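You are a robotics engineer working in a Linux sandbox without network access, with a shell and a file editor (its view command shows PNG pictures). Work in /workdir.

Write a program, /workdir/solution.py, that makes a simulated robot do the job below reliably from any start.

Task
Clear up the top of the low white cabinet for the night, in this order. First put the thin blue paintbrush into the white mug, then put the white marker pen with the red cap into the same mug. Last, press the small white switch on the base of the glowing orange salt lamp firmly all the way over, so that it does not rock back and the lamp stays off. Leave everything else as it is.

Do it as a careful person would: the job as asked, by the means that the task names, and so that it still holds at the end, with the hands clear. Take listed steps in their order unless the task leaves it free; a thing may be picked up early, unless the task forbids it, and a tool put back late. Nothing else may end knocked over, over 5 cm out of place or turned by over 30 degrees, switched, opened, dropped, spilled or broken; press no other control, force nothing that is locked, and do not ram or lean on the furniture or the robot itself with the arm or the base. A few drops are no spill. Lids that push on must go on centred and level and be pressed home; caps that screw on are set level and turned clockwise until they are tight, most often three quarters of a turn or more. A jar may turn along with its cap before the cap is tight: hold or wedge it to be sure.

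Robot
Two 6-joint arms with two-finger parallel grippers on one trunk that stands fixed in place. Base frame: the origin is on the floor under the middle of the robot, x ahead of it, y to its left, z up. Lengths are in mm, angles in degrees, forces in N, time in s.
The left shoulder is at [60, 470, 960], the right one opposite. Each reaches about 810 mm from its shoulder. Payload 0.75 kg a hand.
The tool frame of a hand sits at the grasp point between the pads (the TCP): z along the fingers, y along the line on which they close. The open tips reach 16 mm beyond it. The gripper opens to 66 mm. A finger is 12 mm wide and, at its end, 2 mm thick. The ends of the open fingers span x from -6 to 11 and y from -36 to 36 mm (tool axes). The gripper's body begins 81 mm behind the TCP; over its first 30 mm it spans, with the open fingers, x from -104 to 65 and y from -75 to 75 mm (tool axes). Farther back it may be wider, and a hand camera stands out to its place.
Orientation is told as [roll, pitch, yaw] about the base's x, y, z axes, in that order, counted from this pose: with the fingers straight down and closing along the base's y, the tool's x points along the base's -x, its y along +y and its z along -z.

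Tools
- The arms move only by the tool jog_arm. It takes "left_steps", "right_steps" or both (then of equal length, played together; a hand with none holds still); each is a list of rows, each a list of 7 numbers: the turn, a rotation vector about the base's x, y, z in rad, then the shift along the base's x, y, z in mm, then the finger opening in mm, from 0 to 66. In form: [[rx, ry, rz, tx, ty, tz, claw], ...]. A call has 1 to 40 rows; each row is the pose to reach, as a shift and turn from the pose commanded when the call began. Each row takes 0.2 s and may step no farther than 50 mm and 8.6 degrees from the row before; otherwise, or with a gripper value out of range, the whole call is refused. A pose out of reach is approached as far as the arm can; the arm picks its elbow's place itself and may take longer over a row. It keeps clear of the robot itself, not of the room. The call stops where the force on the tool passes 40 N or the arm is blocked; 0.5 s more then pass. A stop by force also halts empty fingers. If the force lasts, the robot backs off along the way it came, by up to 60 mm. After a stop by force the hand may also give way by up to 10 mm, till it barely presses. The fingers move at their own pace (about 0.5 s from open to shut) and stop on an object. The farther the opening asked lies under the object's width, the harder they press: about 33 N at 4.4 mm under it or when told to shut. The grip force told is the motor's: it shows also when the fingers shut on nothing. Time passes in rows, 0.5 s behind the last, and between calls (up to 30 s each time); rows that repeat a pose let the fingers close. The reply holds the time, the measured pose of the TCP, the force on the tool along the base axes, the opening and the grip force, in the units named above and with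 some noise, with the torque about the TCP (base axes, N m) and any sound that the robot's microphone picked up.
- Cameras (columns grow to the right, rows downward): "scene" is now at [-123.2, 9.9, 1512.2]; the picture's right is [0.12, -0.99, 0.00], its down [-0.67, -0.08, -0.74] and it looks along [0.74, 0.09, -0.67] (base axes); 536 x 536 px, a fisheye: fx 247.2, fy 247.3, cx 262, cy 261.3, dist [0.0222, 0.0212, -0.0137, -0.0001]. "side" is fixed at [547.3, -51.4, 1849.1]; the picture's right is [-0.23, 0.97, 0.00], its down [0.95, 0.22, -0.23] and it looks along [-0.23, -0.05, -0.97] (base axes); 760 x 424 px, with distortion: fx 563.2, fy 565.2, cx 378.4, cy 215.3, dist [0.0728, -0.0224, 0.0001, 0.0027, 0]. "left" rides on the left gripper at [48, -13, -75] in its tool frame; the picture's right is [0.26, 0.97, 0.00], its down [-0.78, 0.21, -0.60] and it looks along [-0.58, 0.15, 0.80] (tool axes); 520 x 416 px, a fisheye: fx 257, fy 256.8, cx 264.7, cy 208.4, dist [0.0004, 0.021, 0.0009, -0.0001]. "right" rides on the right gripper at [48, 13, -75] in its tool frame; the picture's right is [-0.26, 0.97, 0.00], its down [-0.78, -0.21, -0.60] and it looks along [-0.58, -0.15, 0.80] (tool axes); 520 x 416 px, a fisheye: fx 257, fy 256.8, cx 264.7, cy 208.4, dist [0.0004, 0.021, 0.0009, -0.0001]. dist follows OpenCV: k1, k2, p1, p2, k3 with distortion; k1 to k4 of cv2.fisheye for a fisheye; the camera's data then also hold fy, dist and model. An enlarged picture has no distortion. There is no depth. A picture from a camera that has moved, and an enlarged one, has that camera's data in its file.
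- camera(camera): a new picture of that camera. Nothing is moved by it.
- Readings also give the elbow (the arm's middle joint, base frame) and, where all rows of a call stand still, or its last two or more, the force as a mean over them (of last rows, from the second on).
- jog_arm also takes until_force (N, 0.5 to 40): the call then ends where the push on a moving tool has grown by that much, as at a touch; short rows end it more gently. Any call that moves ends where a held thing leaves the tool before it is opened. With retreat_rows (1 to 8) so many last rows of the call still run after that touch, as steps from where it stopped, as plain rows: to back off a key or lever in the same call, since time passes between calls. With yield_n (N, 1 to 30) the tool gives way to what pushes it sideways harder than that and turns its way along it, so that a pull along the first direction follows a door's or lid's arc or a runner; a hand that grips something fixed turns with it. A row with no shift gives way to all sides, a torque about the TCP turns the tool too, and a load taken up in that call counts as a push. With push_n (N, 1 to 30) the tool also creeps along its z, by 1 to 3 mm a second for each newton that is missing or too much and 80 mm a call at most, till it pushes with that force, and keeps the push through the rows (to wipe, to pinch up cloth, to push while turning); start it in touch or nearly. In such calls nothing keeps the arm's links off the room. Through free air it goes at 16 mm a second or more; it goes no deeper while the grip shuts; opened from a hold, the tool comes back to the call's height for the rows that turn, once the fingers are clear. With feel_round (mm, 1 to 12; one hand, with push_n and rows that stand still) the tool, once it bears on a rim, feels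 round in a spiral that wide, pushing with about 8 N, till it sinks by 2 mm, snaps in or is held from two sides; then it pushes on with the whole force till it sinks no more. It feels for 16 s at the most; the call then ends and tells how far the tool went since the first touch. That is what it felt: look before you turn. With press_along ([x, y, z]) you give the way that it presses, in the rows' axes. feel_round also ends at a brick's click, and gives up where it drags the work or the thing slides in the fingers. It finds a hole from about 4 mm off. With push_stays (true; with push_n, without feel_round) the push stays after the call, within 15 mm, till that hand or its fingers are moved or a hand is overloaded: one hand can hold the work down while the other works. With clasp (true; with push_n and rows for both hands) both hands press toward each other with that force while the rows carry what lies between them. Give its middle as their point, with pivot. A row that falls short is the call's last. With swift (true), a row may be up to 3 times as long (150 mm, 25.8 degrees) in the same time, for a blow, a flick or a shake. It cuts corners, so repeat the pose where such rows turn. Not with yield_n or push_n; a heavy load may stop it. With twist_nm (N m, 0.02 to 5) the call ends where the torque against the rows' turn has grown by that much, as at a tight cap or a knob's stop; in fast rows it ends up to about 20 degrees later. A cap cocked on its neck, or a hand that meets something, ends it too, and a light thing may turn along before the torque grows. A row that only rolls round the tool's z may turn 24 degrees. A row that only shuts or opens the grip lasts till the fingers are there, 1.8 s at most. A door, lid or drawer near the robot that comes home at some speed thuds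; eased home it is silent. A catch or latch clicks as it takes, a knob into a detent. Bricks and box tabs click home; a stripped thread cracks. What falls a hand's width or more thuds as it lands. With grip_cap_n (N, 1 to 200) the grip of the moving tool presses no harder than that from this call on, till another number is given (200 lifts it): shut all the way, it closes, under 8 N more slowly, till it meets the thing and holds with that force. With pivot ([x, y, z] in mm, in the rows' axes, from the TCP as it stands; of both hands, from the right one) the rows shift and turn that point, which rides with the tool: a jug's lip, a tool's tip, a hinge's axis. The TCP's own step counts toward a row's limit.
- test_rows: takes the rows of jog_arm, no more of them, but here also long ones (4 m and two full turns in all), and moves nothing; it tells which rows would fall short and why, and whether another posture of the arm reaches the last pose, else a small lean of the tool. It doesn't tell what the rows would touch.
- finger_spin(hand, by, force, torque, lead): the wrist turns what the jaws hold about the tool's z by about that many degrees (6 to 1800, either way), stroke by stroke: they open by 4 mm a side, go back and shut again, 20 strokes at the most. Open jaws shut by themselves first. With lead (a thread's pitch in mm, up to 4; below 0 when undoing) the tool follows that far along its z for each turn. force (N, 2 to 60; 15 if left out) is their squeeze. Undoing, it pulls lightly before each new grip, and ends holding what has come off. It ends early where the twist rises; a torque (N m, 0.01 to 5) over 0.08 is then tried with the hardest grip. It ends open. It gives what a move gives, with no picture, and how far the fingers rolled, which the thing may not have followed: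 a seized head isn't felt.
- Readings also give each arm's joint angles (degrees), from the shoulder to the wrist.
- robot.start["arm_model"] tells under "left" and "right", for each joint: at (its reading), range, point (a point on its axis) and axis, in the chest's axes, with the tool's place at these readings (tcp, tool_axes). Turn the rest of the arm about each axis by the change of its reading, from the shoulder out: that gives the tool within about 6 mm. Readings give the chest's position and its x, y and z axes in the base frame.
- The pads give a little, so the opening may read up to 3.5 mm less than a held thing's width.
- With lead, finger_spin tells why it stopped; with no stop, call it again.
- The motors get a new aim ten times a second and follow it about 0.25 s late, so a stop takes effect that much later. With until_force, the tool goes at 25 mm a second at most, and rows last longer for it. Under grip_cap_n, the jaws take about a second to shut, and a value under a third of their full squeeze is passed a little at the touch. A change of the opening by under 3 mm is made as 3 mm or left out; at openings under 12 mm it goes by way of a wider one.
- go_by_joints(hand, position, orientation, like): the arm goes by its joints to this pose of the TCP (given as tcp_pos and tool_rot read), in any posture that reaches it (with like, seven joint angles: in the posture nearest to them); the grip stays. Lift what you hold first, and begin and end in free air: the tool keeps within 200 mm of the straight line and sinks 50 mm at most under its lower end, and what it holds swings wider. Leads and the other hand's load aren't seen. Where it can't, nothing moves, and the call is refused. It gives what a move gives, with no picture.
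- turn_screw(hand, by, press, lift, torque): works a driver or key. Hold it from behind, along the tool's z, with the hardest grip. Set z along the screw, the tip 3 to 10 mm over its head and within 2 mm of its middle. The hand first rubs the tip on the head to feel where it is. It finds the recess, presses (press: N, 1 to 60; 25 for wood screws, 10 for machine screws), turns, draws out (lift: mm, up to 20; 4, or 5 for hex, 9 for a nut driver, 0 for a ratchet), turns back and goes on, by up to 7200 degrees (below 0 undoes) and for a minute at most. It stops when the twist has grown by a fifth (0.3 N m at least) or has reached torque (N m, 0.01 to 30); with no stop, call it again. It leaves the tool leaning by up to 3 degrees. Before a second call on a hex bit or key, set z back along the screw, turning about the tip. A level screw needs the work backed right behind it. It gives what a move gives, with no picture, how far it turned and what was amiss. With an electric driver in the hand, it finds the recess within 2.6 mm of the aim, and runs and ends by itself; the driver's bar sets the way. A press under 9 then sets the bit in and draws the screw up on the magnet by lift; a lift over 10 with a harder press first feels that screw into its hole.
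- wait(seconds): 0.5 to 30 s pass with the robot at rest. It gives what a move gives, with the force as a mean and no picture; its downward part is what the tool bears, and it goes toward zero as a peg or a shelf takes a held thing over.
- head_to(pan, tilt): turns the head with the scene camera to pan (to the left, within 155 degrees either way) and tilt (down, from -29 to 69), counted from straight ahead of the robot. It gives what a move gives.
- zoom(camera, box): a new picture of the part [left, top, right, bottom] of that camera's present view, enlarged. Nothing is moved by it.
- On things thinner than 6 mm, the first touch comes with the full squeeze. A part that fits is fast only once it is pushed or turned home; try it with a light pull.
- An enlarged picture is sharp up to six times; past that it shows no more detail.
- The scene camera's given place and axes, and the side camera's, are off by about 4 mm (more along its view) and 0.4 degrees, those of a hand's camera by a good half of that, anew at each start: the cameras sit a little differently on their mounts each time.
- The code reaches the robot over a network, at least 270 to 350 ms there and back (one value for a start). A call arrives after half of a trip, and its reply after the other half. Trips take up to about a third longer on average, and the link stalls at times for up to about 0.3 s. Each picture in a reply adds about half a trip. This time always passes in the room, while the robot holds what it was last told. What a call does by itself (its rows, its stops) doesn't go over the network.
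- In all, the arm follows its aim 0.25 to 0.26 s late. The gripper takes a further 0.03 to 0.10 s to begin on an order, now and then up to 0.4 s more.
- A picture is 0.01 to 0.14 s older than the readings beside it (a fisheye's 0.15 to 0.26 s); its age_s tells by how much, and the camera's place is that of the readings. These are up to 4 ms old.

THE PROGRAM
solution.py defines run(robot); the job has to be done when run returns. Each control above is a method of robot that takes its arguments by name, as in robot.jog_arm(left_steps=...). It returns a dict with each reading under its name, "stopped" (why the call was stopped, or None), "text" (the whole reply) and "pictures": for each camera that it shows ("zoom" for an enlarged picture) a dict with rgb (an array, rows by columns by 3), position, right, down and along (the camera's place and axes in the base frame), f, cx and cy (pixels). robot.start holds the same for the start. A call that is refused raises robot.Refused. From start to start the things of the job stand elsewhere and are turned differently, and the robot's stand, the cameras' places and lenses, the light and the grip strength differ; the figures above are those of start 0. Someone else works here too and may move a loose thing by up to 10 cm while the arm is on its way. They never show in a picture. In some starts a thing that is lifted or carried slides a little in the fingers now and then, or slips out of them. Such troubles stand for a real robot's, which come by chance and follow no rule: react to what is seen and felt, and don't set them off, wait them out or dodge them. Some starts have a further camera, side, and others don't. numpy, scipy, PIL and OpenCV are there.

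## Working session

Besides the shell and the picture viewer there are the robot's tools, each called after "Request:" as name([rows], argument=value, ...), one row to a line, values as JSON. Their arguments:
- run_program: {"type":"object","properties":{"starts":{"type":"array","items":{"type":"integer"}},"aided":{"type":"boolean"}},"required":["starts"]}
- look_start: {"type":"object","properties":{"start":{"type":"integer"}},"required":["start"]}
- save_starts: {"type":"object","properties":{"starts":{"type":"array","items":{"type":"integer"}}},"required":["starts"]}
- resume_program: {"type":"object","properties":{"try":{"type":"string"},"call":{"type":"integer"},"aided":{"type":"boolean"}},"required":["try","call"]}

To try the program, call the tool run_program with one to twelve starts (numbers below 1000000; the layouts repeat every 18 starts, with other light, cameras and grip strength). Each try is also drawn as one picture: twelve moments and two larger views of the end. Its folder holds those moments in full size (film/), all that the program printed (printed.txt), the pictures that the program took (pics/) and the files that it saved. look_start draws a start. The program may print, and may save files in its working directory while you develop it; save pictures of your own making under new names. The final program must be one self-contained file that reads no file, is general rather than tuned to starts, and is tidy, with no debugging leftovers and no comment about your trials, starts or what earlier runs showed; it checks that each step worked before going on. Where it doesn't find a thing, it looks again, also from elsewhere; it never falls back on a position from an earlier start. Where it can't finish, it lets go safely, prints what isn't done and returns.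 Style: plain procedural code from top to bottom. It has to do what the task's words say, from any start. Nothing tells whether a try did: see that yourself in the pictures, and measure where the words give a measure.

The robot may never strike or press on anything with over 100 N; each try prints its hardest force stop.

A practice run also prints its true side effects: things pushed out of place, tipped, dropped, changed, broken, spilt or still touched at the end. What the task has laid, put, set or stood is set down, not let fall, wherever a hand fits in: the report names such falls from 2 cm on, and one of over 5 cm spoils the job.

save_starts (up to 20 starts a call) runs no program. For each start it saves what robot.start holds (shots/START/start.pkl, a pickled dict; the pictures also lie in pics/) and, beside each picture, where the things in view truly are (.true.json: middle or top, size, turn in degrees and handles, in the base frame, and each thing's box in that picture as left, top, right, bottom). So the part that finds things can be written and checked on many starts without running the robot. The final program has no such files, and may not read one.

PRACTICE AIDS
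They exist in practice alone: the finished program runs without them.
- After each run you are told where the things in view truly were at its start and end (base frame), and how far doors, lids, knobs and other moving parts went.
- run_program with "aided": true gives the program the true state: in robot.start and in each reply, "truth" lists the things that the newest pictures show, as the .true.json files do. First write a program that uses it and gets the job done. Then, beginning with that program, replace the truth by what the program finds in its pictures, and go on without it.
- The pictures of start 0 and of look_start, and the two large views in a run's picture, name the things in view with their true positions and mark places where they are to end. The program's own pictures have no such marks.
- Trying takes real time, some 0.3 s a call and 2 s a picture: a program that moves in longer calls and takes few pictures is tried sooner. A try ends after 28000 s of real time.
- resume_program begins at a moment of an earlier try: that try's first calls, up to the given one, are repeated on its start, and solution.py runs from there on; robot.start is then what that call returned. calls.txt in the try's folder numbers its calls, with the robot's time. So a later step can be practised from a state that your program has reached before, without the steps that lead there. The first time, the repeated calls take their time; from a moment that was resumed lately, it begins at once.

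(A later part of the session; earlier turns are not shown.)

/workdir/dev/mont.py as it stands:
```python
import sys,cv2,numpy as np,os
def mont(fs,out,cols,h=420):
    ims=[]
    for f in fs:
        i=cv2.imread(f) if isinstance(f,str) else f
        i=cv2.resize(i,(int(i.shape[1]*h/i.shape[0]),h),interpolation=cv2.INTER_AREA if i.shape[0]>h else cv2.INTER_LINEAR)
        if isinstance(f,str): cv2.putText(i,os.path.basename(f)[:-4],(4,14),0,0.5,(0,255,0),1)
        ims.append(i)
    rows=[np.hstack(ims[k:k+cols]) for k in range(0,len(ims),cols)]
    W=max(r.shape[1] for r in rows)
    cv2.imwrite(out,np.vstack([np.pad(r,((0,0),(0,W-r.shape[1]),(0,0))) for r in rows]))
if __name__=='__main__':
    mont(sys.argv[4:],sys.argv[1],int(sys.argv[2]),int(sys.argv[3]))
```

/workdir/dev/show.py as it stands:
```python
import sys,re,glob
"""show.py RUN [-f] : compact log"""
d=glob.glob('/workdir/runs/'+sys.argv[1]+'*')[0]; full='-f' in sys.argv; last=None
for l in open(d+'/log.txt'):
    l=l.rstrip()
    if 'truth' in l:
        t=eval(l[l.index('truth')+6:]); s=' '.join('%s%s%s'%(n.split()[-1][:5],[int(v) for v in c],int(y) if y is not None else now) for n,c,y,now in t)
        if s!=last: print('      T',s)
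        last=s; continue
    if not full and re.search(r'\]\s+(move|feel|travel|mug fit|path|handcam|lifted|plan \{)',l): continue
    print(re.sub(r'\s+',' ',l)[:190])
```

```bash
cd /workdir; python3 dev/show.py 013_start2 -f | sed -n '/switch plan/,$p' | grep -v "survey\|mug fit\|path\|travel" | cut -c1-110 | head -64; echo ======; python3 dev/show.py 013_start1 | grep "plans\|grip\|in mug\|touch\|tip err" | cut -c1-150; echo =====;  python3 dev/show.py 013_start9 | sed -n '/grip marker/,/PRINT/p' | cut -c1-150; cd runs/013_start2/pics;  python3 /workdir/dev/mont.py /workdir/v/a.png 4 340 $(ls *left.png *right.png | sort | tail -12 | head -8)
```

```text
[167 p30 261s] switch plan (np.float64(0.12817214276461342), 'left', np.float64(45.0))
[170 p31 273s] switch [579.03 15.93 180.29 -2.85 -4.93] 0.86
[171 p31 276s] move [-0.69 0.98 -1.39]
[172 p32 276s] switch [579.11 17.5 179.1 -3.66 -4.97] 0.79
[173 p32 278s] move [-0.9 -0.43 -1.24]
[175 p32 280s] feel 12.1 3.9 [0.25 0.53 0.02] [-16.3, 20.9, 6.8]
[176 p32 281s] feel 9.8 2.3 [0.15 0.68 0.02] [-16.0, 19.8, 6.3]
[177 p32 282s] feel 7.3 2.6 [0.25 0.13 0.01] [-17.7, 19.6, 7.5]
[178 p32 284s] feel 6.8 0.4 [ 1.04 -0.37 0.03] [-14.6, 17.3, 8.0]
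[179 p32 285s] feel 6.8 0.0 [ 1.93 -1.18 0.05] [-17.4, 18.1, 10.9]
[181 p33 286s] switch touch 6.8
[182 p33 287s] feel 0.0 -0.0 [ 0.1 -0. 0. ] [-1.3, 2.0, 5.6]
[183 p33 289s] feel -0.0 0.0 [-0.5 0.01 0.1 ] [-12.4, 20.2, 7.2]
[185 p34 290s] switch pushed
[190 p37 300s] switch [578.87 17.81 179.84 0. -4.77] 0.92
[190 p37 300s]
[190 p37 300s] switch plan (np.float64(0.280523135915467), 'left', np.float64(50.0))
[193 p38 313s] switch [579.35 16.25 179.48 -3.38 -4.99] 0.84
[194 p38 315s] move [ 1.65 1.68 -0.53]
[195 p38 316s] move [ 1.55 -0.02 -0.63]
[196 p39 316s] switch [582.72 18.33 179.4 -4.78 -4.18] 0.75
[197 p39 318s] move [-0.96 1.63 -1.35]
[198 p39 320s] move [-0.36 -0.87 -0.75]
[200 p39 322s] feel 14.0 1.9 [ 0.77 -0.17 0.01] [-2.5, 2.7, 5.3]
[201 p39 323s] feel 13.5 0.5 [ 1.06 -0.39 0. ] [1.2, -1.4, 5.2]
[202 p39 324s] feel 11.2 2.3 [0.73 0.22 0.02] [2.5, -4.1, 5.2]
[203 p39 325s] feel 7.8 3.4 [ 0.57 -0.2 0. ] [-16.0, 17.6, 9.8]
[204 p39 326s] feel 7.7 0.1 [ 1.37 -0.51 0. ] [-13.4, 17.5, 10.6]
[205 p39 327s] feel 7.7 0.1 [ 1.87 -0.91 -0.01] [-13.5, 15.7, 11.6]
[207 p40 328s] switch touch 7.7
[208 p40 330s] feel -1.4 1.4 [-1.39 0.01 0.3 ] [-15.5, 22.2, 9.4]
[209 p40 331s] feel -5.4 4.0 [-3.04 0.03 0.1 ] [-15.2, 21.2, 9.4]
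[210 p40 332s] TEXT jog_arm ['left hand out of reach, approached as far as the arm can: row 1 (row 1: joint 2 
[210 p40 332s] feel -7.0 1.6 [-3.53 0.04 0. ] [-15.4, 21.6, 9.5]
[211 p40 333s] feel -7.2 0.2 [-3.72 0.04 0. ] [-15.1, 22.1, 10.0]
[212 p40 334s] TEXT jog_arm ['left hand out of reach, approached as far as the arm can: row 1 (row 1: joint 2 
[212 p40 334s] feel -7.4 0.2 [-3.72 0.04 0. ] [-14.2, 20.7, 9.7]
      T brush[625, -230, 839]3 mug[597, -214, 787]74 pen[583, -251, 814]39 switc[570, 25, 764]4.8
[214 p41 335s] switch pushed
[219 p44 346s] switch [582.78 18.1 179.97 0. -4.87] 0.93
[219 p44 346s]
[219 p44 346s] switch plan (np.float64(0.31481306954948973), 'left', np.float64(50.0))
[222 p45 359s] switch [580.03 16.6 179.93 -3.65 -4.98] 0.83
[223 p45 361s] move [ 0.1 0.36 -0.26]
[224 p46 361s] switch [580.26 17.48 178.57 -3.79 -4.74] 0.76
[225 p46 363s] move [ 0.14 0.48 -0.83]
[227 p46 366s] feel 14.8 0.2 [ 0.5 0.1 -0.01] [3.9, -5.8, 3.6]
[228 p46 367s] feel 14.1 0.7 [ 0.51 0.22 -0.01] [-5.1, 4.9, 5.8]
[230 p47 368s] switch touch 14.1
[231 p47 370s] feel -0.8 0.8 [-1.28 0.03 -0.1 ] [-15.5, 21.8, 6.2]
[232 p47 371s] feel -6.2 5.3 [-2.75 0.07 -1.2 ] [-15.2, 21.1, 6.6]
[233 p47 372s] feel -9.8 3.6 [-2.76 0.07 -0.6 ] [-15.6, 22.6, 6.5]
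[234 p47 373s] feel -11.9 2.1 [-3. 0.08 -1.3 ] [-16.6, 24.0, 6.7]
[235 p47 374s] feel -14.9 3.0 [-3.43 0.09 -1.6 ] [-15.3, 23.0, 7.2]
[236 p47 375s] feel -16.2 1.3 [-3.7 0.09 -0.6 ] [-15.9, 24.7, 7.4]
[237 p47 376s] TEXT jog_arm ['left hand out of reach, approached as far as the arm can: row 1 (row 1: joint 2 
[237 p47 376s] feel -16.3 0.1 [-3.69 0.09 -0.6 ] [-15.8, 21.8, 6.7]
      T brush[625, -230, 839]3 mug[597, -214, 787]74 pen[583, -251, 814]39 switc[570, 25, 764]5.0
[239 p48 377s] switch pushed
[244 p51 388s] switch [580.18 17.77 179.93 0. -4.7 ] 0.92
[244 p51 388s]
[244 p51 388s] switch plan (np.float64(0.29479661212221187), 'left', np.float64(50.0))
[247 p52 401s] switch [579.16 16.22 178.93 -2.74 -5. ] 0.87
[248 p52 403s] move [ 2.8 0.51 -1.27]
======
[9 p5 12s] plans brush [12.43 12.42 0.81 0.83 0.83 0.82]
[25 p7 42s] grip brush height 1.8 width 5.4
[42 p10 70s] plans brush [0.17 0.18]
[65 p13 104s] grip brush height 0.5 width 7.5
[70 p14 116s] held expected [ 648.38 -225.69 966.76 0.31 -0.09 0.95] fit 0.92 tip error [ 4.43 13.03 -4.64]
[74 p16 119s] held expected [ 652.63 -211.1 962.37 0.31 -0.09 0.95] fit 0.88 tip error [-2.93 -0.59 4.92]
[96 p18 141s] in mug 1.0 [ 614.11 -214.99 835. ]
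[102 p21 152s] plans marker [1.52 1.85 1. 1.04 1.88 2.14 2. 1.85 1.1 1.16 1.23 1.38]
[116 p23 185s] grip marker height 4.6 width 15.6
[122 p24 202s] held expected [ 606.1 -170.84 925.59 -0.06 -0.07 -1. ] fit 0.99 tip error [ 1.34 -7.97 4.74]
[125 p26 204s] held expected [ 608.74 -179.34 927.77 -0.07 -0.08 -0.99] fit 0.99 tip error [-1.58 1.18 1.58]
[153 p28 232s] in mug -11.6 [ 601.61 -188.2 835. ]
[177 p34 272s] switch touch 4.2
[209 p41 320s] switch touch 11.2
=====
[122 p20 185s] grip marker height -0.1 width 15.6
[123 p20 186s] way [38.55 2.92 -1.18 -3.73 -5.08] 0.2
      T brush[747, -152, 840]64 mug[732, -167, 787]106 pen[729, -184, 931]-66 switc[456, 138, 764]5.0
[127 p21 199s] mug moved [1.74 0.22 0. ]
[127 p21 199s] held errors [ 4.28 3.03 -6.24 -0.63 -1.5 -2.09 -1.98 -0.12]
[127 p21 199s] held expected [ 730.34 -191.59 929.83 -0.05 -0.02 -1. ] fit 0.97 tip error [-2.71 0.96 2.57]
      T brush[747, -152, 840]64 mug[732, -167, 787]106 pen[727, -186, 911]-60 switc[456, 138, 764]5.0
[134 p23 205s] in mug 90.4 [ 732.58 -188.53 835. ]
[136 p23 208s] PRINT the marker didn't go into the mug
[172 p28 270s] grip marker height -0.3 width 15.6
[173 p28 271s] way [40.55 1.78 -0.74 -4.44 -5.15] 0.21
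      T brush[747, -152, 840]64 mug[732, -167, 787]106 pen[730, -184, 925]-50 switc[456, 138, 764]5.0
[180 p29 287s] mug moved [1.54 0.8 0. ]
[180 p29 287s] held errors [ 3.35 3.71 -11.35 3.34 -2.52 -3.37 -3.02 0.11]
[180 p29 287s] held expected [ 730.24 -191.29 929.3 -0.03 -0.01 -1. ] fit 0.94 tip error [0.41 0.13 4.47]
      T brush[747, -152, 840]64 mug[732, -167, 787]106 pen[730, -184, 925]-49 switc[456, 138, 764]5.0
      T brush[754, -155, 840]67 mug[732, -167, 787]106 pen[723, -184, 815]-67 switc[456, 138, 764]5.0
[205 p31 312s] in mug -3.7 None
      T brush[754, -155, 840]67 mug[732, -167, 787]106 pen[725, -189, 814]32 switc[456, 138, 764]5.0
[211 p34 324s] switch [458.14 128.9 226.67 0. -4.98] 0.82
[211 p34 324s] survey brush lying [ 841.24 -184.7 744.7 0.95 -0.31 -0. ] 0.11 standing [ 749.08 -154.25 848.38 -0.11 0.47 0.87] 0.65
[211 p34 324s] survey marker lying None 0.0 standing [ 741.61 -193.83 814.12 0.31 -0.01 -0.95] 0.44
[211 p34 324s]
[211 p34 324s] switch plan (np.float64(0.07342252137217055), 'right', np.float64(45.0))
[214 p35 337s] switch [466.75 126.31 221.57 -10.03 -3.37] 0.79
[217 p36 340s] switch [470.4 127.5 222.11 -10.38 -3.82] 0.76
[226 p37 349s] switch touch 7.2
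[232 p37 356s] TEXT jog_arm ['heard: click']
      T brush[754, -155, 840]67 mug[732, -167, 787]106 pen[725, -189, 814]32 switc[463, 131, 764]-5.0
[238 p38 361s] switch pushed
[243 p41 372s] switch [471.01 127.74 226.28 0. 4.85] 0.85
[243 p41 372s] survey brush lying [ 835.21 -206.52 744.7 1. 0.09 0. ] 0.12 standing [ 760.96 -155.54 847.23 -0.08 0.5 0.86] 0.67
[243 p41 372s] survey marker lying None 0.0 standing [ 752.35 -194.29 814.5 0.3 0. -0.96] 0.43
[243 p41 372s]
[243 p41 372s] PRINT left: []
```

View /workdir/v/a.png

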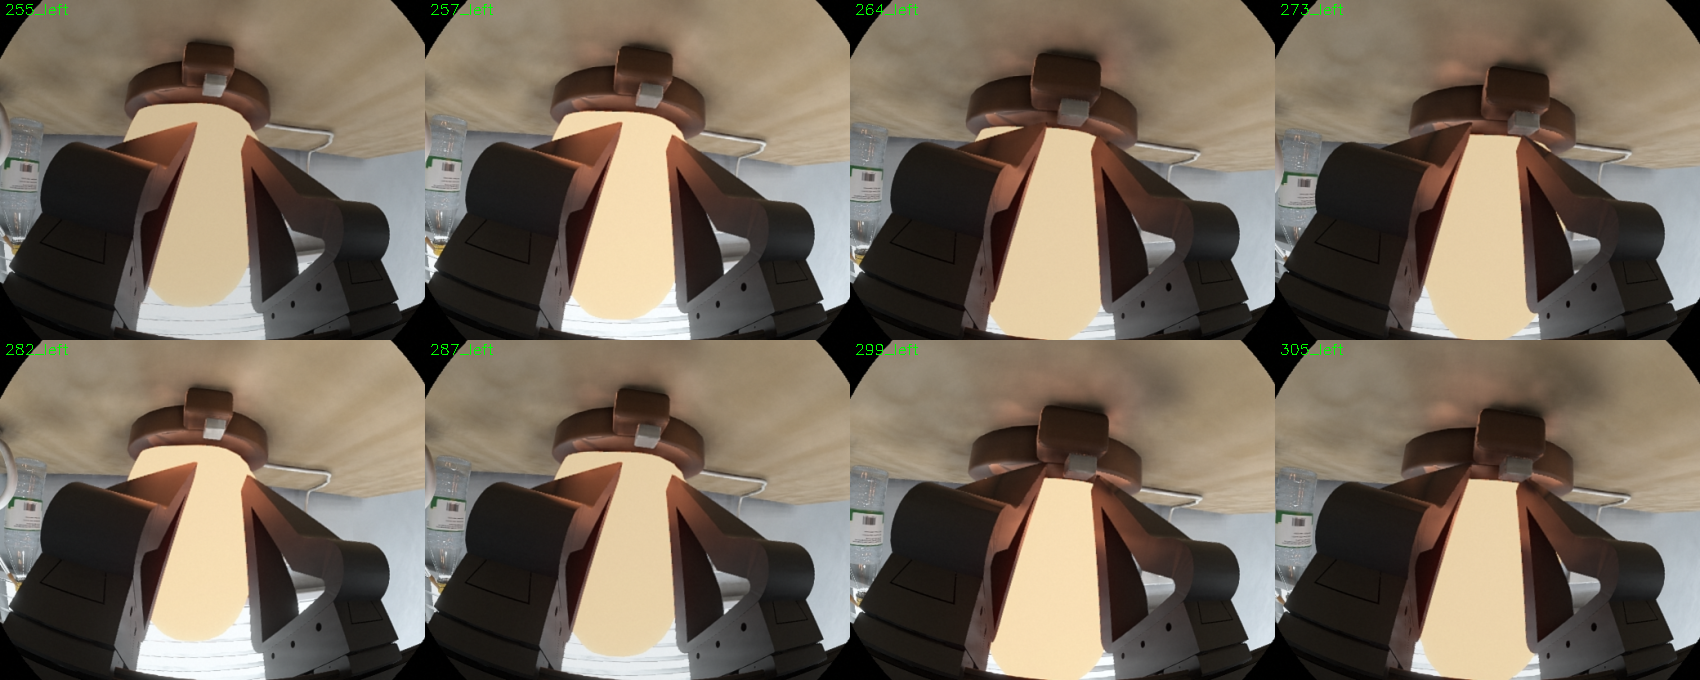

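```bash
cd /workdir && ls && ls runs 2>/dev/null | tail -20; wc -l src/*.py
```

```text
data
dev
pics
runs
shots
solution.py
src
start0
v
007_start10
007_start11
007_start12
007_start13
007_start14
007_start15
007_start16
007_start17
007_start9
008_start10
008_start6
009_start0
010_start0
011_start0
012_start0
012_start1
013_start1
013_start2
013_start3
013_start9
   49 src/a_head.py
   76 src/b_geom.py
  299 src/c_vision.py
   69 src/d_arm.py
  238 src/e_plan.py
  108 src/f_move.py
   67 src/g_look.py
  175 src/h_steps.py
   23 src/i_run.py
 1104 total
```

```bash
cd /workdir && cat src/a_head.py src/b_geom.py src/c_vision.py
```

```text
"""Put the paintbrush and then the marker into the mug, and switch the salt lamp off.

The head camera surveys the cabinet top, and the hand cameras guide the fingers.  A pen that no
single arm can take to the mug is first laid down where the other arm reaches it.
Lengths are in mm, angles in degrees, and places in the base frame unless said otherwise.
"""
import cv2
import numpy as np
from scipy.spatial.transform import Rotation

# The things.  A rod runs from its tail (handle end, end plug) to its head (bristles, cap).
TOP_Z, TOP_HALF = 740.0, np.array([200.0, 455.0])
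SILL_X, SIDE_WALL_Y = 165.0, -640.0
MUG_OUTER, MUG_INNER, MUG_FLOOR, MUG_RIM = 39.0, 35.0, 750.0, 835.0
LAMP_BASE, LAMP_TOP, TALL_TOP = 70.0, 945.0, 990.0
KNOB_OUT, KNOB_TRAVEL, TAB_Z = 80.0, 10.0, 760.0
RODS = {
    "brush": {"length": 225.0, "radius": 4.7, "colour": "blue",
              "parts": [(4, 164, "blue"), (168, 195, "pale")],
              "shape": ([0, 60, 120, 165, 225], [1.5, 3.6, 4.7, 3.6, 3.0]),
              "opening": 26.0, "lean": 22.0, "grip_from_top": 76.0, "lower_ends": [-1], "top-heavy": 0.4},
    "marker": {"length": 135.0, "radius": 9.0, "colour": "red",
               "parts": [(1, 8, "red"), (12, 82, "pale"), (90, 134, "red")],
               "shape": ([0, 84, 90, 135], [8.0, 8.0, 9.0, 8.5]),
               "opening": 38.0, "lean": 8.0, "grip_from_top": 22.0, "lower_ends": [-1, 1], "top-heavy": 0.0},
}

# The robot.
SIDE = {"left": -1, "right": 1}
UPPER_ARM, FOREARM, HAND, ELBOW_BEND = 306.0, 300.0, 199.7, 11.3
JOINT_LOW = np.array([-175.0, -104, 18, -175, 5, -175])
JOINT_HIGH = np.array([175.0, 70, 178, 175, 118, 175])
JOINT_LAG = np.array([0.2, 1.0, 0.4, 0.15, 0.25, 0.1])
PLATE_MIDDLE, PLATE_HALF = np.array([-35.0, 0, 813]), np.array([205.0, 600, 20])
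TIP_Z, TIP_HALF_WIDTH = 16.0, 6.0
FINGERS_DOWN = np.diag([-1.0, 1, -1])
UP = np.array([0.0, 0, 1])

# The work.
HOVER, LIFT, MUG_GAP, SEEN_LENGTH = 60.0, 40.0, 25.0, 65.0
RELAY_RISK, MOST_RISK, ATTEMPTS = 0.3, 3.0, 14
SWITCH_OPENING, SWITCH_PITCH, HEAD_TILT = 24.0, 42.0, 48.0
RNG = np.random.default_rng(0)


class Trouble(Exception):
    """A step did not work as planned."""


# ---------------------------------------------------------------- geometry

def unit(v):
    return v / np.linalg.norm(v, axis=-1, keepdims=True)


def xyz(x, y, z):
    return np.stack(np.broadcast_arrays(x, y, z), -1).astype(float)


def heading(angle):
    return xyz(np.cos(np.radians(angle)), np.sin(np.radians(angle)), 0)


def grid(*axes):
    """All combinations of the values, one flat array for each axis."""
    return [a.ravel() for a in np.meshgrid(*axes, indexing="ij")]


def ramp(value, zero, one):
    return np.clip((value - zero) / (one - zero), 0, 1)


def turn_z(angle):
    return np.stack([heading(angle), heading(angle + 90), np.broadcast_to(UP, np.shape(angle) + (3,))], -1)


def turn_y(angle):
    return turn_z(angle)[..., [1, 2, 0], :][..., [1, 2, 0]]


def turned(rotation, vector):
    return (rotation @ vector[..., None])[..., 0]


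def frame(first, second):
    """Axes whose first lies along `first` and whose second lies as near to `second` as it can."""
    first, third = np.broadcast_arrays(unit(first), unit(np.cross(first, second)))
    return np.stack([first, np.cross(third, first), third], -1)


def placed(poses, points):
    """The points of a thing that stands at each of the poses (x, y, yaw)."""
    return points @ np.swapaxes(turn_z(poses[..., 2]), -1, -2) + (poses * [1, 1, 0])[..., None, :]


def segment_distances(points, starts, ends):
    """The distance of every point from every segment."""
    flat = (points.reshape(-1, 3) - starts[0]).astype(np.float32)
    along, starts = (ends - starts).astype(np.float32), (starts - starts[0]).astype(np.float32)
    reach, length = flat @ along.T - (starts * along).sum(1), (along ** 2).sum(1)
    share = np.clip(reach / length, 0, 1)
    square = (flat ** 2).sum(1)[:, None] - 2 * flat @ starts.T + (starts ** 2).sum(1) + share * (share * length - 2 * reach)
    return np.sqrt(np.maximum(square, 0)).reshape(points.shape[:-1] + (-1,))


def angle_between(first, second):
    return np.degrees(np.arccos(np.clip(first @ second, -1, 1)))


def maximise(score, guesses, jitter, rounds=20):
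    """Differential evolution from a cloud of guesses: the best one and its score."""
    scores = np.concatenate([score(guesses[k:k + 1000]) for k in range(0, len(guesses), 1000)])
    for k in range(rounds):
        keep = np.argsort(-scores)[:25]
        guesses, scores = guesses[keep], scores[keep]
        parent, plus, minus = guesses[RNG.integers(len(keep), size=(3, 100))]
        young = parent + 0.6 * (plus - minus) + 0.9 ** k * np.multiply(jitter, RNG.normal(size=parent.shape))
        guesses, scores = np.vstack([guesses, young]), np.concatenate([scores, score(young)])
    return guesses[np.argmax(scores)], scores.max()


def cloud(middle, spread, count=1000):
    return middle + np.multiply(spread, RNG.normal(size=(count, len(middle))))


# ---------------------------------------------------------------- pictures

def camera_axes(pic):
    return np.column_stack([pic["right"], pic["down"], pic["along"]])


def fisheye_radius(pic, angle):
    return angle * (1 + sum(k * angle ** (2 * n + 2) for n, k in enumerate(pic["dist"])))


def project(pic, points):
    x, y, z = np.moveaxis((points - pic["position"]) @ camera_axes(pic), -1, 0)
    if pic.get("model") == "fisheye":
        radius = np.hypot(x, y) + 1e-9
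        scale = fisheye_radius(pic, np.minimum(np.arctan2(radius, z), 1.3)) / radius
    else:
        scale = 1 / np.maximum(z, 1e-3)
    return np.stack([pic["cx"] + pic["f"] * scale * x, pic["cy"] + pic.get("fy", pic["f"]) * scale * y], -1)


def pixel_rays(pic, columns, rows):
    x, y = (columns - pic["cx"]) / pic["f"], (rows - pic["cy"]) / pic.get("fy", pic["f"])
    z = 1.0
    if pic.get("model") == "fisheye":
        radius, angles = np.hypot(x, y) + 1e-9, np.linspace(0, 1.3, 100)
        z = radius / np.tan(np.interp(radius, fisheye_radius(pic, angles), angles))
    return xyz(x, y, z) @ camera_axes(pic).T


def at_height(pic, rays, z):
    return pic["position"] + rays * ((z - pic["position"][2]) / np.minimum(rays[..., 2:], -1e-3))


def seen(pic, mask, points):
    """The mask's value where each point lies in the picture, and 0 outside it."""
    pixels = project(pic, points).astype(np.float32)
    flat = pixels.reshape(-1, pixels.shape[-2], 2)
    return cv2.remap(mask, flat, None, cv2.INTER_LINEAR).reshape(points.shape[:-1])


def with_masks(pic):
    """Add soft colour masks, with colour cast and brightness taken from the wooden top."""
    red, green, blue = cv2.split(cv2.GaussianBlur(pic["rgb"].astype(np.float32), (0, 0), 0.8) + 6)
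    rg, gb, light = np.log(red / green), np.log(green / blue), np.log((red + green + blue) / 3)
    wood = (abs(rg - 0.15) < 0.1) & (abs(gb - 0.22) < 0.12) & (light > 4.2)
    if wood.mean() > 0.03:
        rg -= np.clip(np.median(rg[wood]) - 0.15, -0.06, 0.06)
        gb -= np.clip(np.median(gb[wood]) - 0.22, -0.06, 0.06)
        light -= np.median(light[wood])
    else:
        light -= np.float32(np.percentile(light, 75))
    lit = ramp(light, -0.95, -0.6)
    masks = {"light": light,
             "blue": ramp(gb, -0.06, -0.2) * ramp(rg, 0.15, 0.05) * ramp(light, -1.7, -1.3),
             "red": ramp(rg - gb, 0.3, 0.5) * ramp(light, -1.5, -1.1),
             "pale": ramp(abs(rg) + abs(gb), 0.27, 0.15) * lit,
             "wood": ramp(rg + gb, 0.2, 0.3) * ramp(gb, 0.08, 0.14) * ramp(rg, 0.0, 0.06) * ramp(rg, 0.33, 0.27) * lit,
             "glow": ramp(rg + gb, 0.45, 0.55) * ramp(rg, 0.22, 0.3) * ramp(light, 0.1, 0.25)}
    masks["brown"] = ramp(rg, 0.2, 0.3) * ramp(light, -0.15, -0.35) * (1 - masks["red"])
    masks["dark"] = (1 - lit) * (1 - np.maximum(masks["blue"], masks["red"]))
    for name in ("blue", "red", "pale"):
        masks[name + " match"] = 2 * masks[name] + masks["dark"] - 1
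    return {**pic, **masks}


def stitched(pics):
    """One picture made of enlarged ones that were taken from the same place."""
    first = pics[0]
    corners = np.vstack([project(first, first["position"] + 1000 * pixel_rays(p, *grid([0, p["rgb"].shape[1]], [0, p["rgb"].shape[0]])))
                         for p in pics])
    low, size = corners.min(0), np.ptp(corners, axis=0).astype(int)
    whole = {**first, "cx": first["cx"] - low[0], "cy": first["cy"] - low[1], "rgb": np.zeros((size[1], size[0], 3), np.uint8)}
    points = whole["position"] + 1000 * pixel_rays(whole, *np.meshgrid(np.arange(size[0]), np.arange(size[1])))
    for pic in pics:
        inside = seen(pic, np.ones(pic["rgb"].shape[:2], np.float32), points) > 0.999
        whole["rgb"][inside] = cv2.remap(pic["rgb"], project(pic, points).astype(np.float32), None, cv2.INTER_LINEAR)[inside]
    return whole


# ---------------------------------------------------------------- finding things

def find_glow(pic):
    """Roughly where the lit lamp stands, or None."""
    count, _, stats, middles = cv2.connectedComponentsWithStats((pic["glow"] > 0.5).astype(np.uint8))
    if count < 2 or stats[1:, 4].max() < (pic["f"] / 16) ** 2:
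        return None
    return at_height(pic, pixel_rays(pic, *middles[1 + np.argmax(stats[1:, 4])]), TOP_Z + 105)


def find_top(pic, guesses):
    """The cabinet top's pose (x, y, yaw), with its x axis toward the wall."""
    def outline(margin):
        x, y = TOP_HALF + margin
        steps = np.linspace(-1, 1, 25)
        return np.vstack([xyz(x, y * steps, TOP_Z), xyz(-x, y * steps, TOP_Z - 20),
                          xyz(x * steps, y, TOP_Z), xyz(x * steps, -y, TOP_Z)])
    inner = np.vstack([outline(-margin) for margin in (4, 12, 40, 100)])
    outer = np.vstack([outline(margin) for margin in (4, 12, 30)])

    def score(poses):
        return seen(pic, pic["wood"], placed(poses, inner)).mean(-1) - 0.7 * seen(pic, pic["wood"], placed(poses, outer)).mean(-1)
    top, fit = maximise(score, guesses, [8, 8, 1.5])
    if heading(top[2])[:2] @ top[:2] < 0:
        top[2] += 180
    return top if fit > 0.35 else None


def edge_room(top, points):
    """How far inside the cabinet top's outline each point lies."""
    return (TOP_HALF - abs((points - top * [1, 1, 0]) @ turn_z(top[2]))[..., :2]).min(-1)


def top_cells(top, step):
    x, y = grid(*[np.arange(25 - half, half - 24, step) for half in TOP_HALF])
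    return placed(top, xyz(x, y, TOP_Z))


def switch_score(pic, poses):
    """Fit of the lamp's base, the tab on it and the knob.

    A pose holds the tab's x, y and outward yaw, how much too high it seems, and the knob's offset on the tab.
    """
    def mean(mask, points, slide=0):
        offset = poses[:, 3:4] * UP + slide * poses[:, 4:5] * heading(poses[:, 2] + 90)
        return seen(pic, mask, placed(poses[:, :3], points) + offset[:, None]).mean(-1)
    x, y = grid([-6.5, -3, 0, 3, 6.5], [-4.5, -2, 2, 4.5])
    knob = np.vstack([xyz(x, y, TAB_Z + 8), xyz(8, y[:4], TAB_Z + 1.5)])
    beside = np.vstack([xyz(x, 8 * np.sign(y), TAB_Z + 8), xyz(-10.5, y, TAB_Z + 8), xyz(10.5, y, TAB_Z)])
    tab = xyz(13, *grid([-13, -6, 0, 6, 13], [TOP_Z + 4, TOP_Z + 11, TOP_Z + 17]))
    around = np.vstack([xyz(17, np.linspace(-15, 15, 7), TOP_Z), xyz(*grid([6, 12], [-19, -17, 17, 19]), TOP_Z)])
    arc = heading(np.array([-65, -55, -45, -35, -25, 25, 35, 45, 55, 65]))
    base, beyond = (xyz(-KNOB_OUT, 0, TOP_Z + z) + arc * radius for z, radius in ((5, LAMP_BASE), (0, LAMP_BASE + 5)))
    return (0.5 * (mean(pic["pale"], knob, 1) - mean(pic["pale"], beside, 1))
            + 0.25 * (mean(pic["brown"], tab) - mean(pic["brown"], around) + mean(pic["brown"], base) - mean(pic["brown"], beyond))
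            - 0.01 * (poses[:, 3] / 6) ** 2 - 0.05 * np.maximum(abs(poses[:, 4]) - KNOB_TRAVEL / 2, 0))


def find_switch(pic, lamp, outward, slack=0.0):
    """The switch's pose on the lamp that stands about there, or None.  Slack allows for a hand camera's doubtful height."""
    guesses = cloud([*lamp[:2], outward, 0, 0], [15, 15, 5, 5 * slack, 4], 12000)
    guesses[:, :2] += KNOB_OUT * heading(guesses[:, 2])[:, :2]
    pose, fit = maximise(lambda poses: switch_score(pic, poses), guesses, [1.5, 1.5, 2, slack, 1.5], 35)
    REPORT("switch", pose, round(fit, 2))
    return pose if fit > 0.45 else None


def find_mug(pic, places):
    """The middle of the mug's rim, or None: a bright ring over a pale body."""
    ring = heading(np.arange(0, 360, 10))
    body = np.vstack([ring[::3] * 30 + z * UP for z in (TOP_Z + 8, TOP_Z + 50, MUG_RIM)])

    def score(spots):
        spots = xyz(*spots.T, 0)[:, None]
        inner, rim, outer = (seen(pic, pic["light"], spots + ring * r + MUG_RIM * UP) for r in (32, 37, 42))
        ridge = np.clip(np.minimum(rim - inner, rim - outer) + 0.03, -0.1, 0.12).mean(-1) / 0.12
        return 0.7 * ridge + 0.3 * seen(pic, pic["pale"] + pic["dark"] / 2, spots + body).mean(-1)
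    places = places * [1, 1, 0]
    pale = np.concatenate([seen(pic, pic["pale"], part[:, None] + body).mean(-1) for part in np.array_split(places, 10)])
    if not (pale > 0.4).any():
        return None
    spot, fit = maximise(score, places[pale > 0.4, :2], [1.5, 1.5], 8)
    REPORT("mug fit", round(fit, 2))
    return xyz(*spot, MUG_RIM) if fit > 0.55 else None


def find_handle(pic, mug):
    """Spots round the mug where its handle may be, as far as the picture can tell."""
    ways = heading(np.arange(0, 360, 20))
    out, z = np.array([[50, 58, 66, 71, 68, 60, 50], [823, 822, 814, 797, 778, 767, 762]])
    hidden = seen(pic, 1 - pic["wood"], mug * [1, 1, 0] + ways[:, None] * out[:, None] + z[:, None] * UP).mean(-1)
    return mug + 62 * ways[hidden > 0.75]


def lamp_middle(tab):
    return tab * [1, 1, 0] - KNOB_OUT * heading(tab[2])


def find_tall_things(pic, top, mug, tab):
    """Spots where something tall, other than the mug and the lamp, may stand and hide the wood."""
    cells = top_cells(top, 10)
    hidden = np.clip(1 - pic["wood"] - pic["dark"] - pic["glow"] - pic["brown"], 0, 1)
    column = heading(np.arange(0, 360, 60)) * 18 + np.arange(10, 170, 25)[:, None, None] * UP
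    cells = cells[seen(pic, hidden, cells[:, None, None] + column).mean(-1).min(-1) > 0.6]
    for place in (mug, lamp_middle(tab)):
        cells = cells[np.linalg.norm((cells - place)[:, :2], axis=1) > 105]
    spots = []
    while len(cells):
        spots.append(cells[np.argmin(np.linalg.norm(cells - pic["position"], axis=1))])
        cells = cells[np.linalg.norm(cells - spots[-1], axis=1) > 35]
    return np.reshape(spots, (-1, 3))


def behind_mug(pic, mug, points):
    """Whether the mug's wall hides each point."""
    entry, last = (at_height(pic, points - pic["position"], MUG_RIM) - mug)[..., :2], (points - mug)[..., :2]
    share = np.clip((entry * (entry - last)).sum(-1) / (((entry - last) ** 2).sum(-1) + 1e-9), 0, 1)
    nearest = np.linalg.norm(entry + share[..., None] * (last - entry), axis=-1)
    farthest = np.maximum(np.linalg.norm(entry, axis=-1), np.linalg.norm(last, axis=-1))
    return (points[..., 2] < MUG_RIM) & (nearest < MUG_OUTER) & (farthest > MUG_INNER)


def rod_score(pic, kind, rods, mug=None, span=(0, np.inf)):
    """Fit of each rod (middle and axis, six numbers) to the picture: 1 at best, 0 where it is out of sight.

    Only the span counts, which is measured from the tail.  What the mug hides must not show.
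    """
    rod, middle, axis = RODS[kind], rods[:, None, :3], unit(rods[:, None, 3:])
    across = unit(np.cross(axis, middle - pic["position"]))
    colour, total, weight = pic[rod["colour"]], 0.0, 0.0

    def mean(mask, stations, widths, if_hidden=0):
        station, width = grid(stations, widths)
        offset = width * np.interp(station, *rod["shape"]) + np.sign(width) * (abs(width) > 1)
        points = middle + (station - rod["length"] / 2)[:, None] * axis + offset[:, None] * across
        values = seen(pic, mask, points)
        if mug is not None:
            values = np.where(behind_mug(pic, mug, points), if_hidden * np.maximum(values, 0), values)
        return values.mean(-1)
    for start, end, name in rod["parts"]:
        first, last = max(start, span[0]), min(end, span[1])
        if first >= last:
            continue
        stations = np.linspace(first, last, int(last - first) // 8 + 2)
        if name == "pale":
            total = total + 6 * (mean(pic["pale match"], stations, [-0.6, 0, 0.6]) - mean(colour, stations, [0]))
            weight += 6
        else:
            match = mean(pic[name + " match"], stations, [-0.6, 0, 0.6], -1) - mean(colour, stations, [-1.3, 1.3])
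            ends = [station for station, cut in ((start - 5, first > start), (end + 5, last < end)) if not cut]
            total = total + (len(stations) + 3) * match - 3 * mean(colour, ends, [0])
            weight += len(stations) + 3
    return total / weight


def find_lying(pic, kind, top, mug=None, slack=0.0):
    """The rod as it lies on the top, and the fit.  Slack allows for a hand camera's doubtful height and tilt."""
    rod = RODS[kind]
    level = TOP_Z + rod["radius"]
    rows, columns = np.nonzero(pic[rod["colour"]] > 0.6)
    points = at_height(pic, pixel_rays(pic, columns, rows), level)
    points = points[edge_room(top, points) > -40]
    if len(points) < 20:
        return None, 0.0
    first, second = points[RNG.integers(len(points), size=(2, 4000))]
    axes = unit(second - first + cloud(np.zeros(3), [0.1, 0.1, 0], len(first)))
    guesses = np.hstack([first + axes * RNG.uniform(-0.5, 0.5, (len(first), 1)) * rod["length"], axes])

    def score(rods):
        return (rod_score(pic, kind, rods, mug) - 0.02 * (((rods[:, 2] - level) / 4) ** 2 + (unit(rods[:, 3:])[:, 2] / 0.06) ** 2)
                + np.minimum(edge_room(top, rods[:, :3]) + 20, 0) / 50)
    best, fit = maximise(score, guesses, [2, 2, 2 * slack, 0.02, 0.02, 0.02 * slack], 30)
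    return np.append(best[:3], unit(best[3:])), fit


def find_standing(pic, kind, mug):
    """The rod as it stands in the mug, where it most likely leans from wall to wall, and the fit."""
    room = MUG_INNER - RODS[kind]["radius"]

    def rods_from(spots, end):
        spots = spots.reshape(-1, 2, 2)
        spots = spots * np.minimum(1, (room + 4) / np.linalg.norm(spots, axis=-1, keepdims=True))
        foot = xyz(*(mug[:2] + spots[:, 0]).T, MUG_FLOOR)
        rising = unit(xyz(*(mug[:2] + spots[:, 1]).T, MUG_RIM) - foot)
        return np.hstack([foot + rising * RODS[kind]["length"] / 2, -end * rising])

    def score(rods):
        slant = np.hypot(rods[:, 3], rods[:, 4]) / abs(rods[:, 5]) * (MUG_RIM - MUG_FLOOR) / (2 * room)
        return rod_score(pic, kind, rods, mug) + RODS[kind]["top-heavy"] * (np.minimum(slant, 1) - 1)
    fits = []
    for end in (-1, 1):
        spots, fit = maximise(lambda s: score(rods_from(s, end)), cloud(np.zeros(4), room, 3000), 2)
        fits.append((rods_from(spots, end)[0], fit))
    return max(fits, key=lambda pair: pair[1])


def find_held(pic, kind, hold, end, place, axes):
    """The lower tip of the held rod, which may have turned or slid a little in the fingers, and the fit."""
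    length, pads = RODS[kind]["length"], TIP_Z * UP
    span = (0, SEEN_LENGTH) if end < 0 else (length - SEEN_LENGTH, length)

    def rods_from(errors):
        pivot, middle = turn_y(7 * errors[:, 0]), hold[:3] + 4 * errors[:, 1:2] * hold[3:]
        holds = np.hstack([pads + turned(pivot, middle - pads), turned(pivot, hold[3:])])
        return carried(holds, place + [10, 10, 3] * errors[:, 2:5], Rotation.from_rotvec(np.radians(3 * errors[:, 5:])).as_matrix() @ axes)
    errors, fit = maximise(lambda e: rod_score(pic, kind, rods_from(e), span=span) - 0.01 * (e ** 2).sum(-1),
                           cloud(np.zeros(8), 1.3, 8000), 0.15, 40)
    rod = rods_from(errors[None])[0]
    REPORT("    held errors", errors * [7, 4, 10, 10, 3, 3, 3, 3], MARK("held", pic, rod_points(kind, rod, 10), rod_points(kind, carried(hold, place, axes), 10)))
    return rod[:3] + end * length / 2 * rod[3:], fit


def shows_before_mug(pic, kind, mug):
    """Whether the rod's colour shows in front of the mug's wall, where a rod that is inside is hidden."""
    rows, columns = np.nonzero(pic[RODS[kind]["colour"]] > 0.6)
    toward = unit((pic["position"] - mug) * [1, 1, 0])
    near, across, _ = ((at_height(pic, pixel_rays(pic, columns, rows), MUG_RIM) - mug) @ frame(toward, np.cross(UP, toward))).T
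    return np.count_nonzero((np.hypot(near, across) > MUG_OUTER + 3) & (near > 15) & (near < 130) & (abs(across) < 60)) > 20
```

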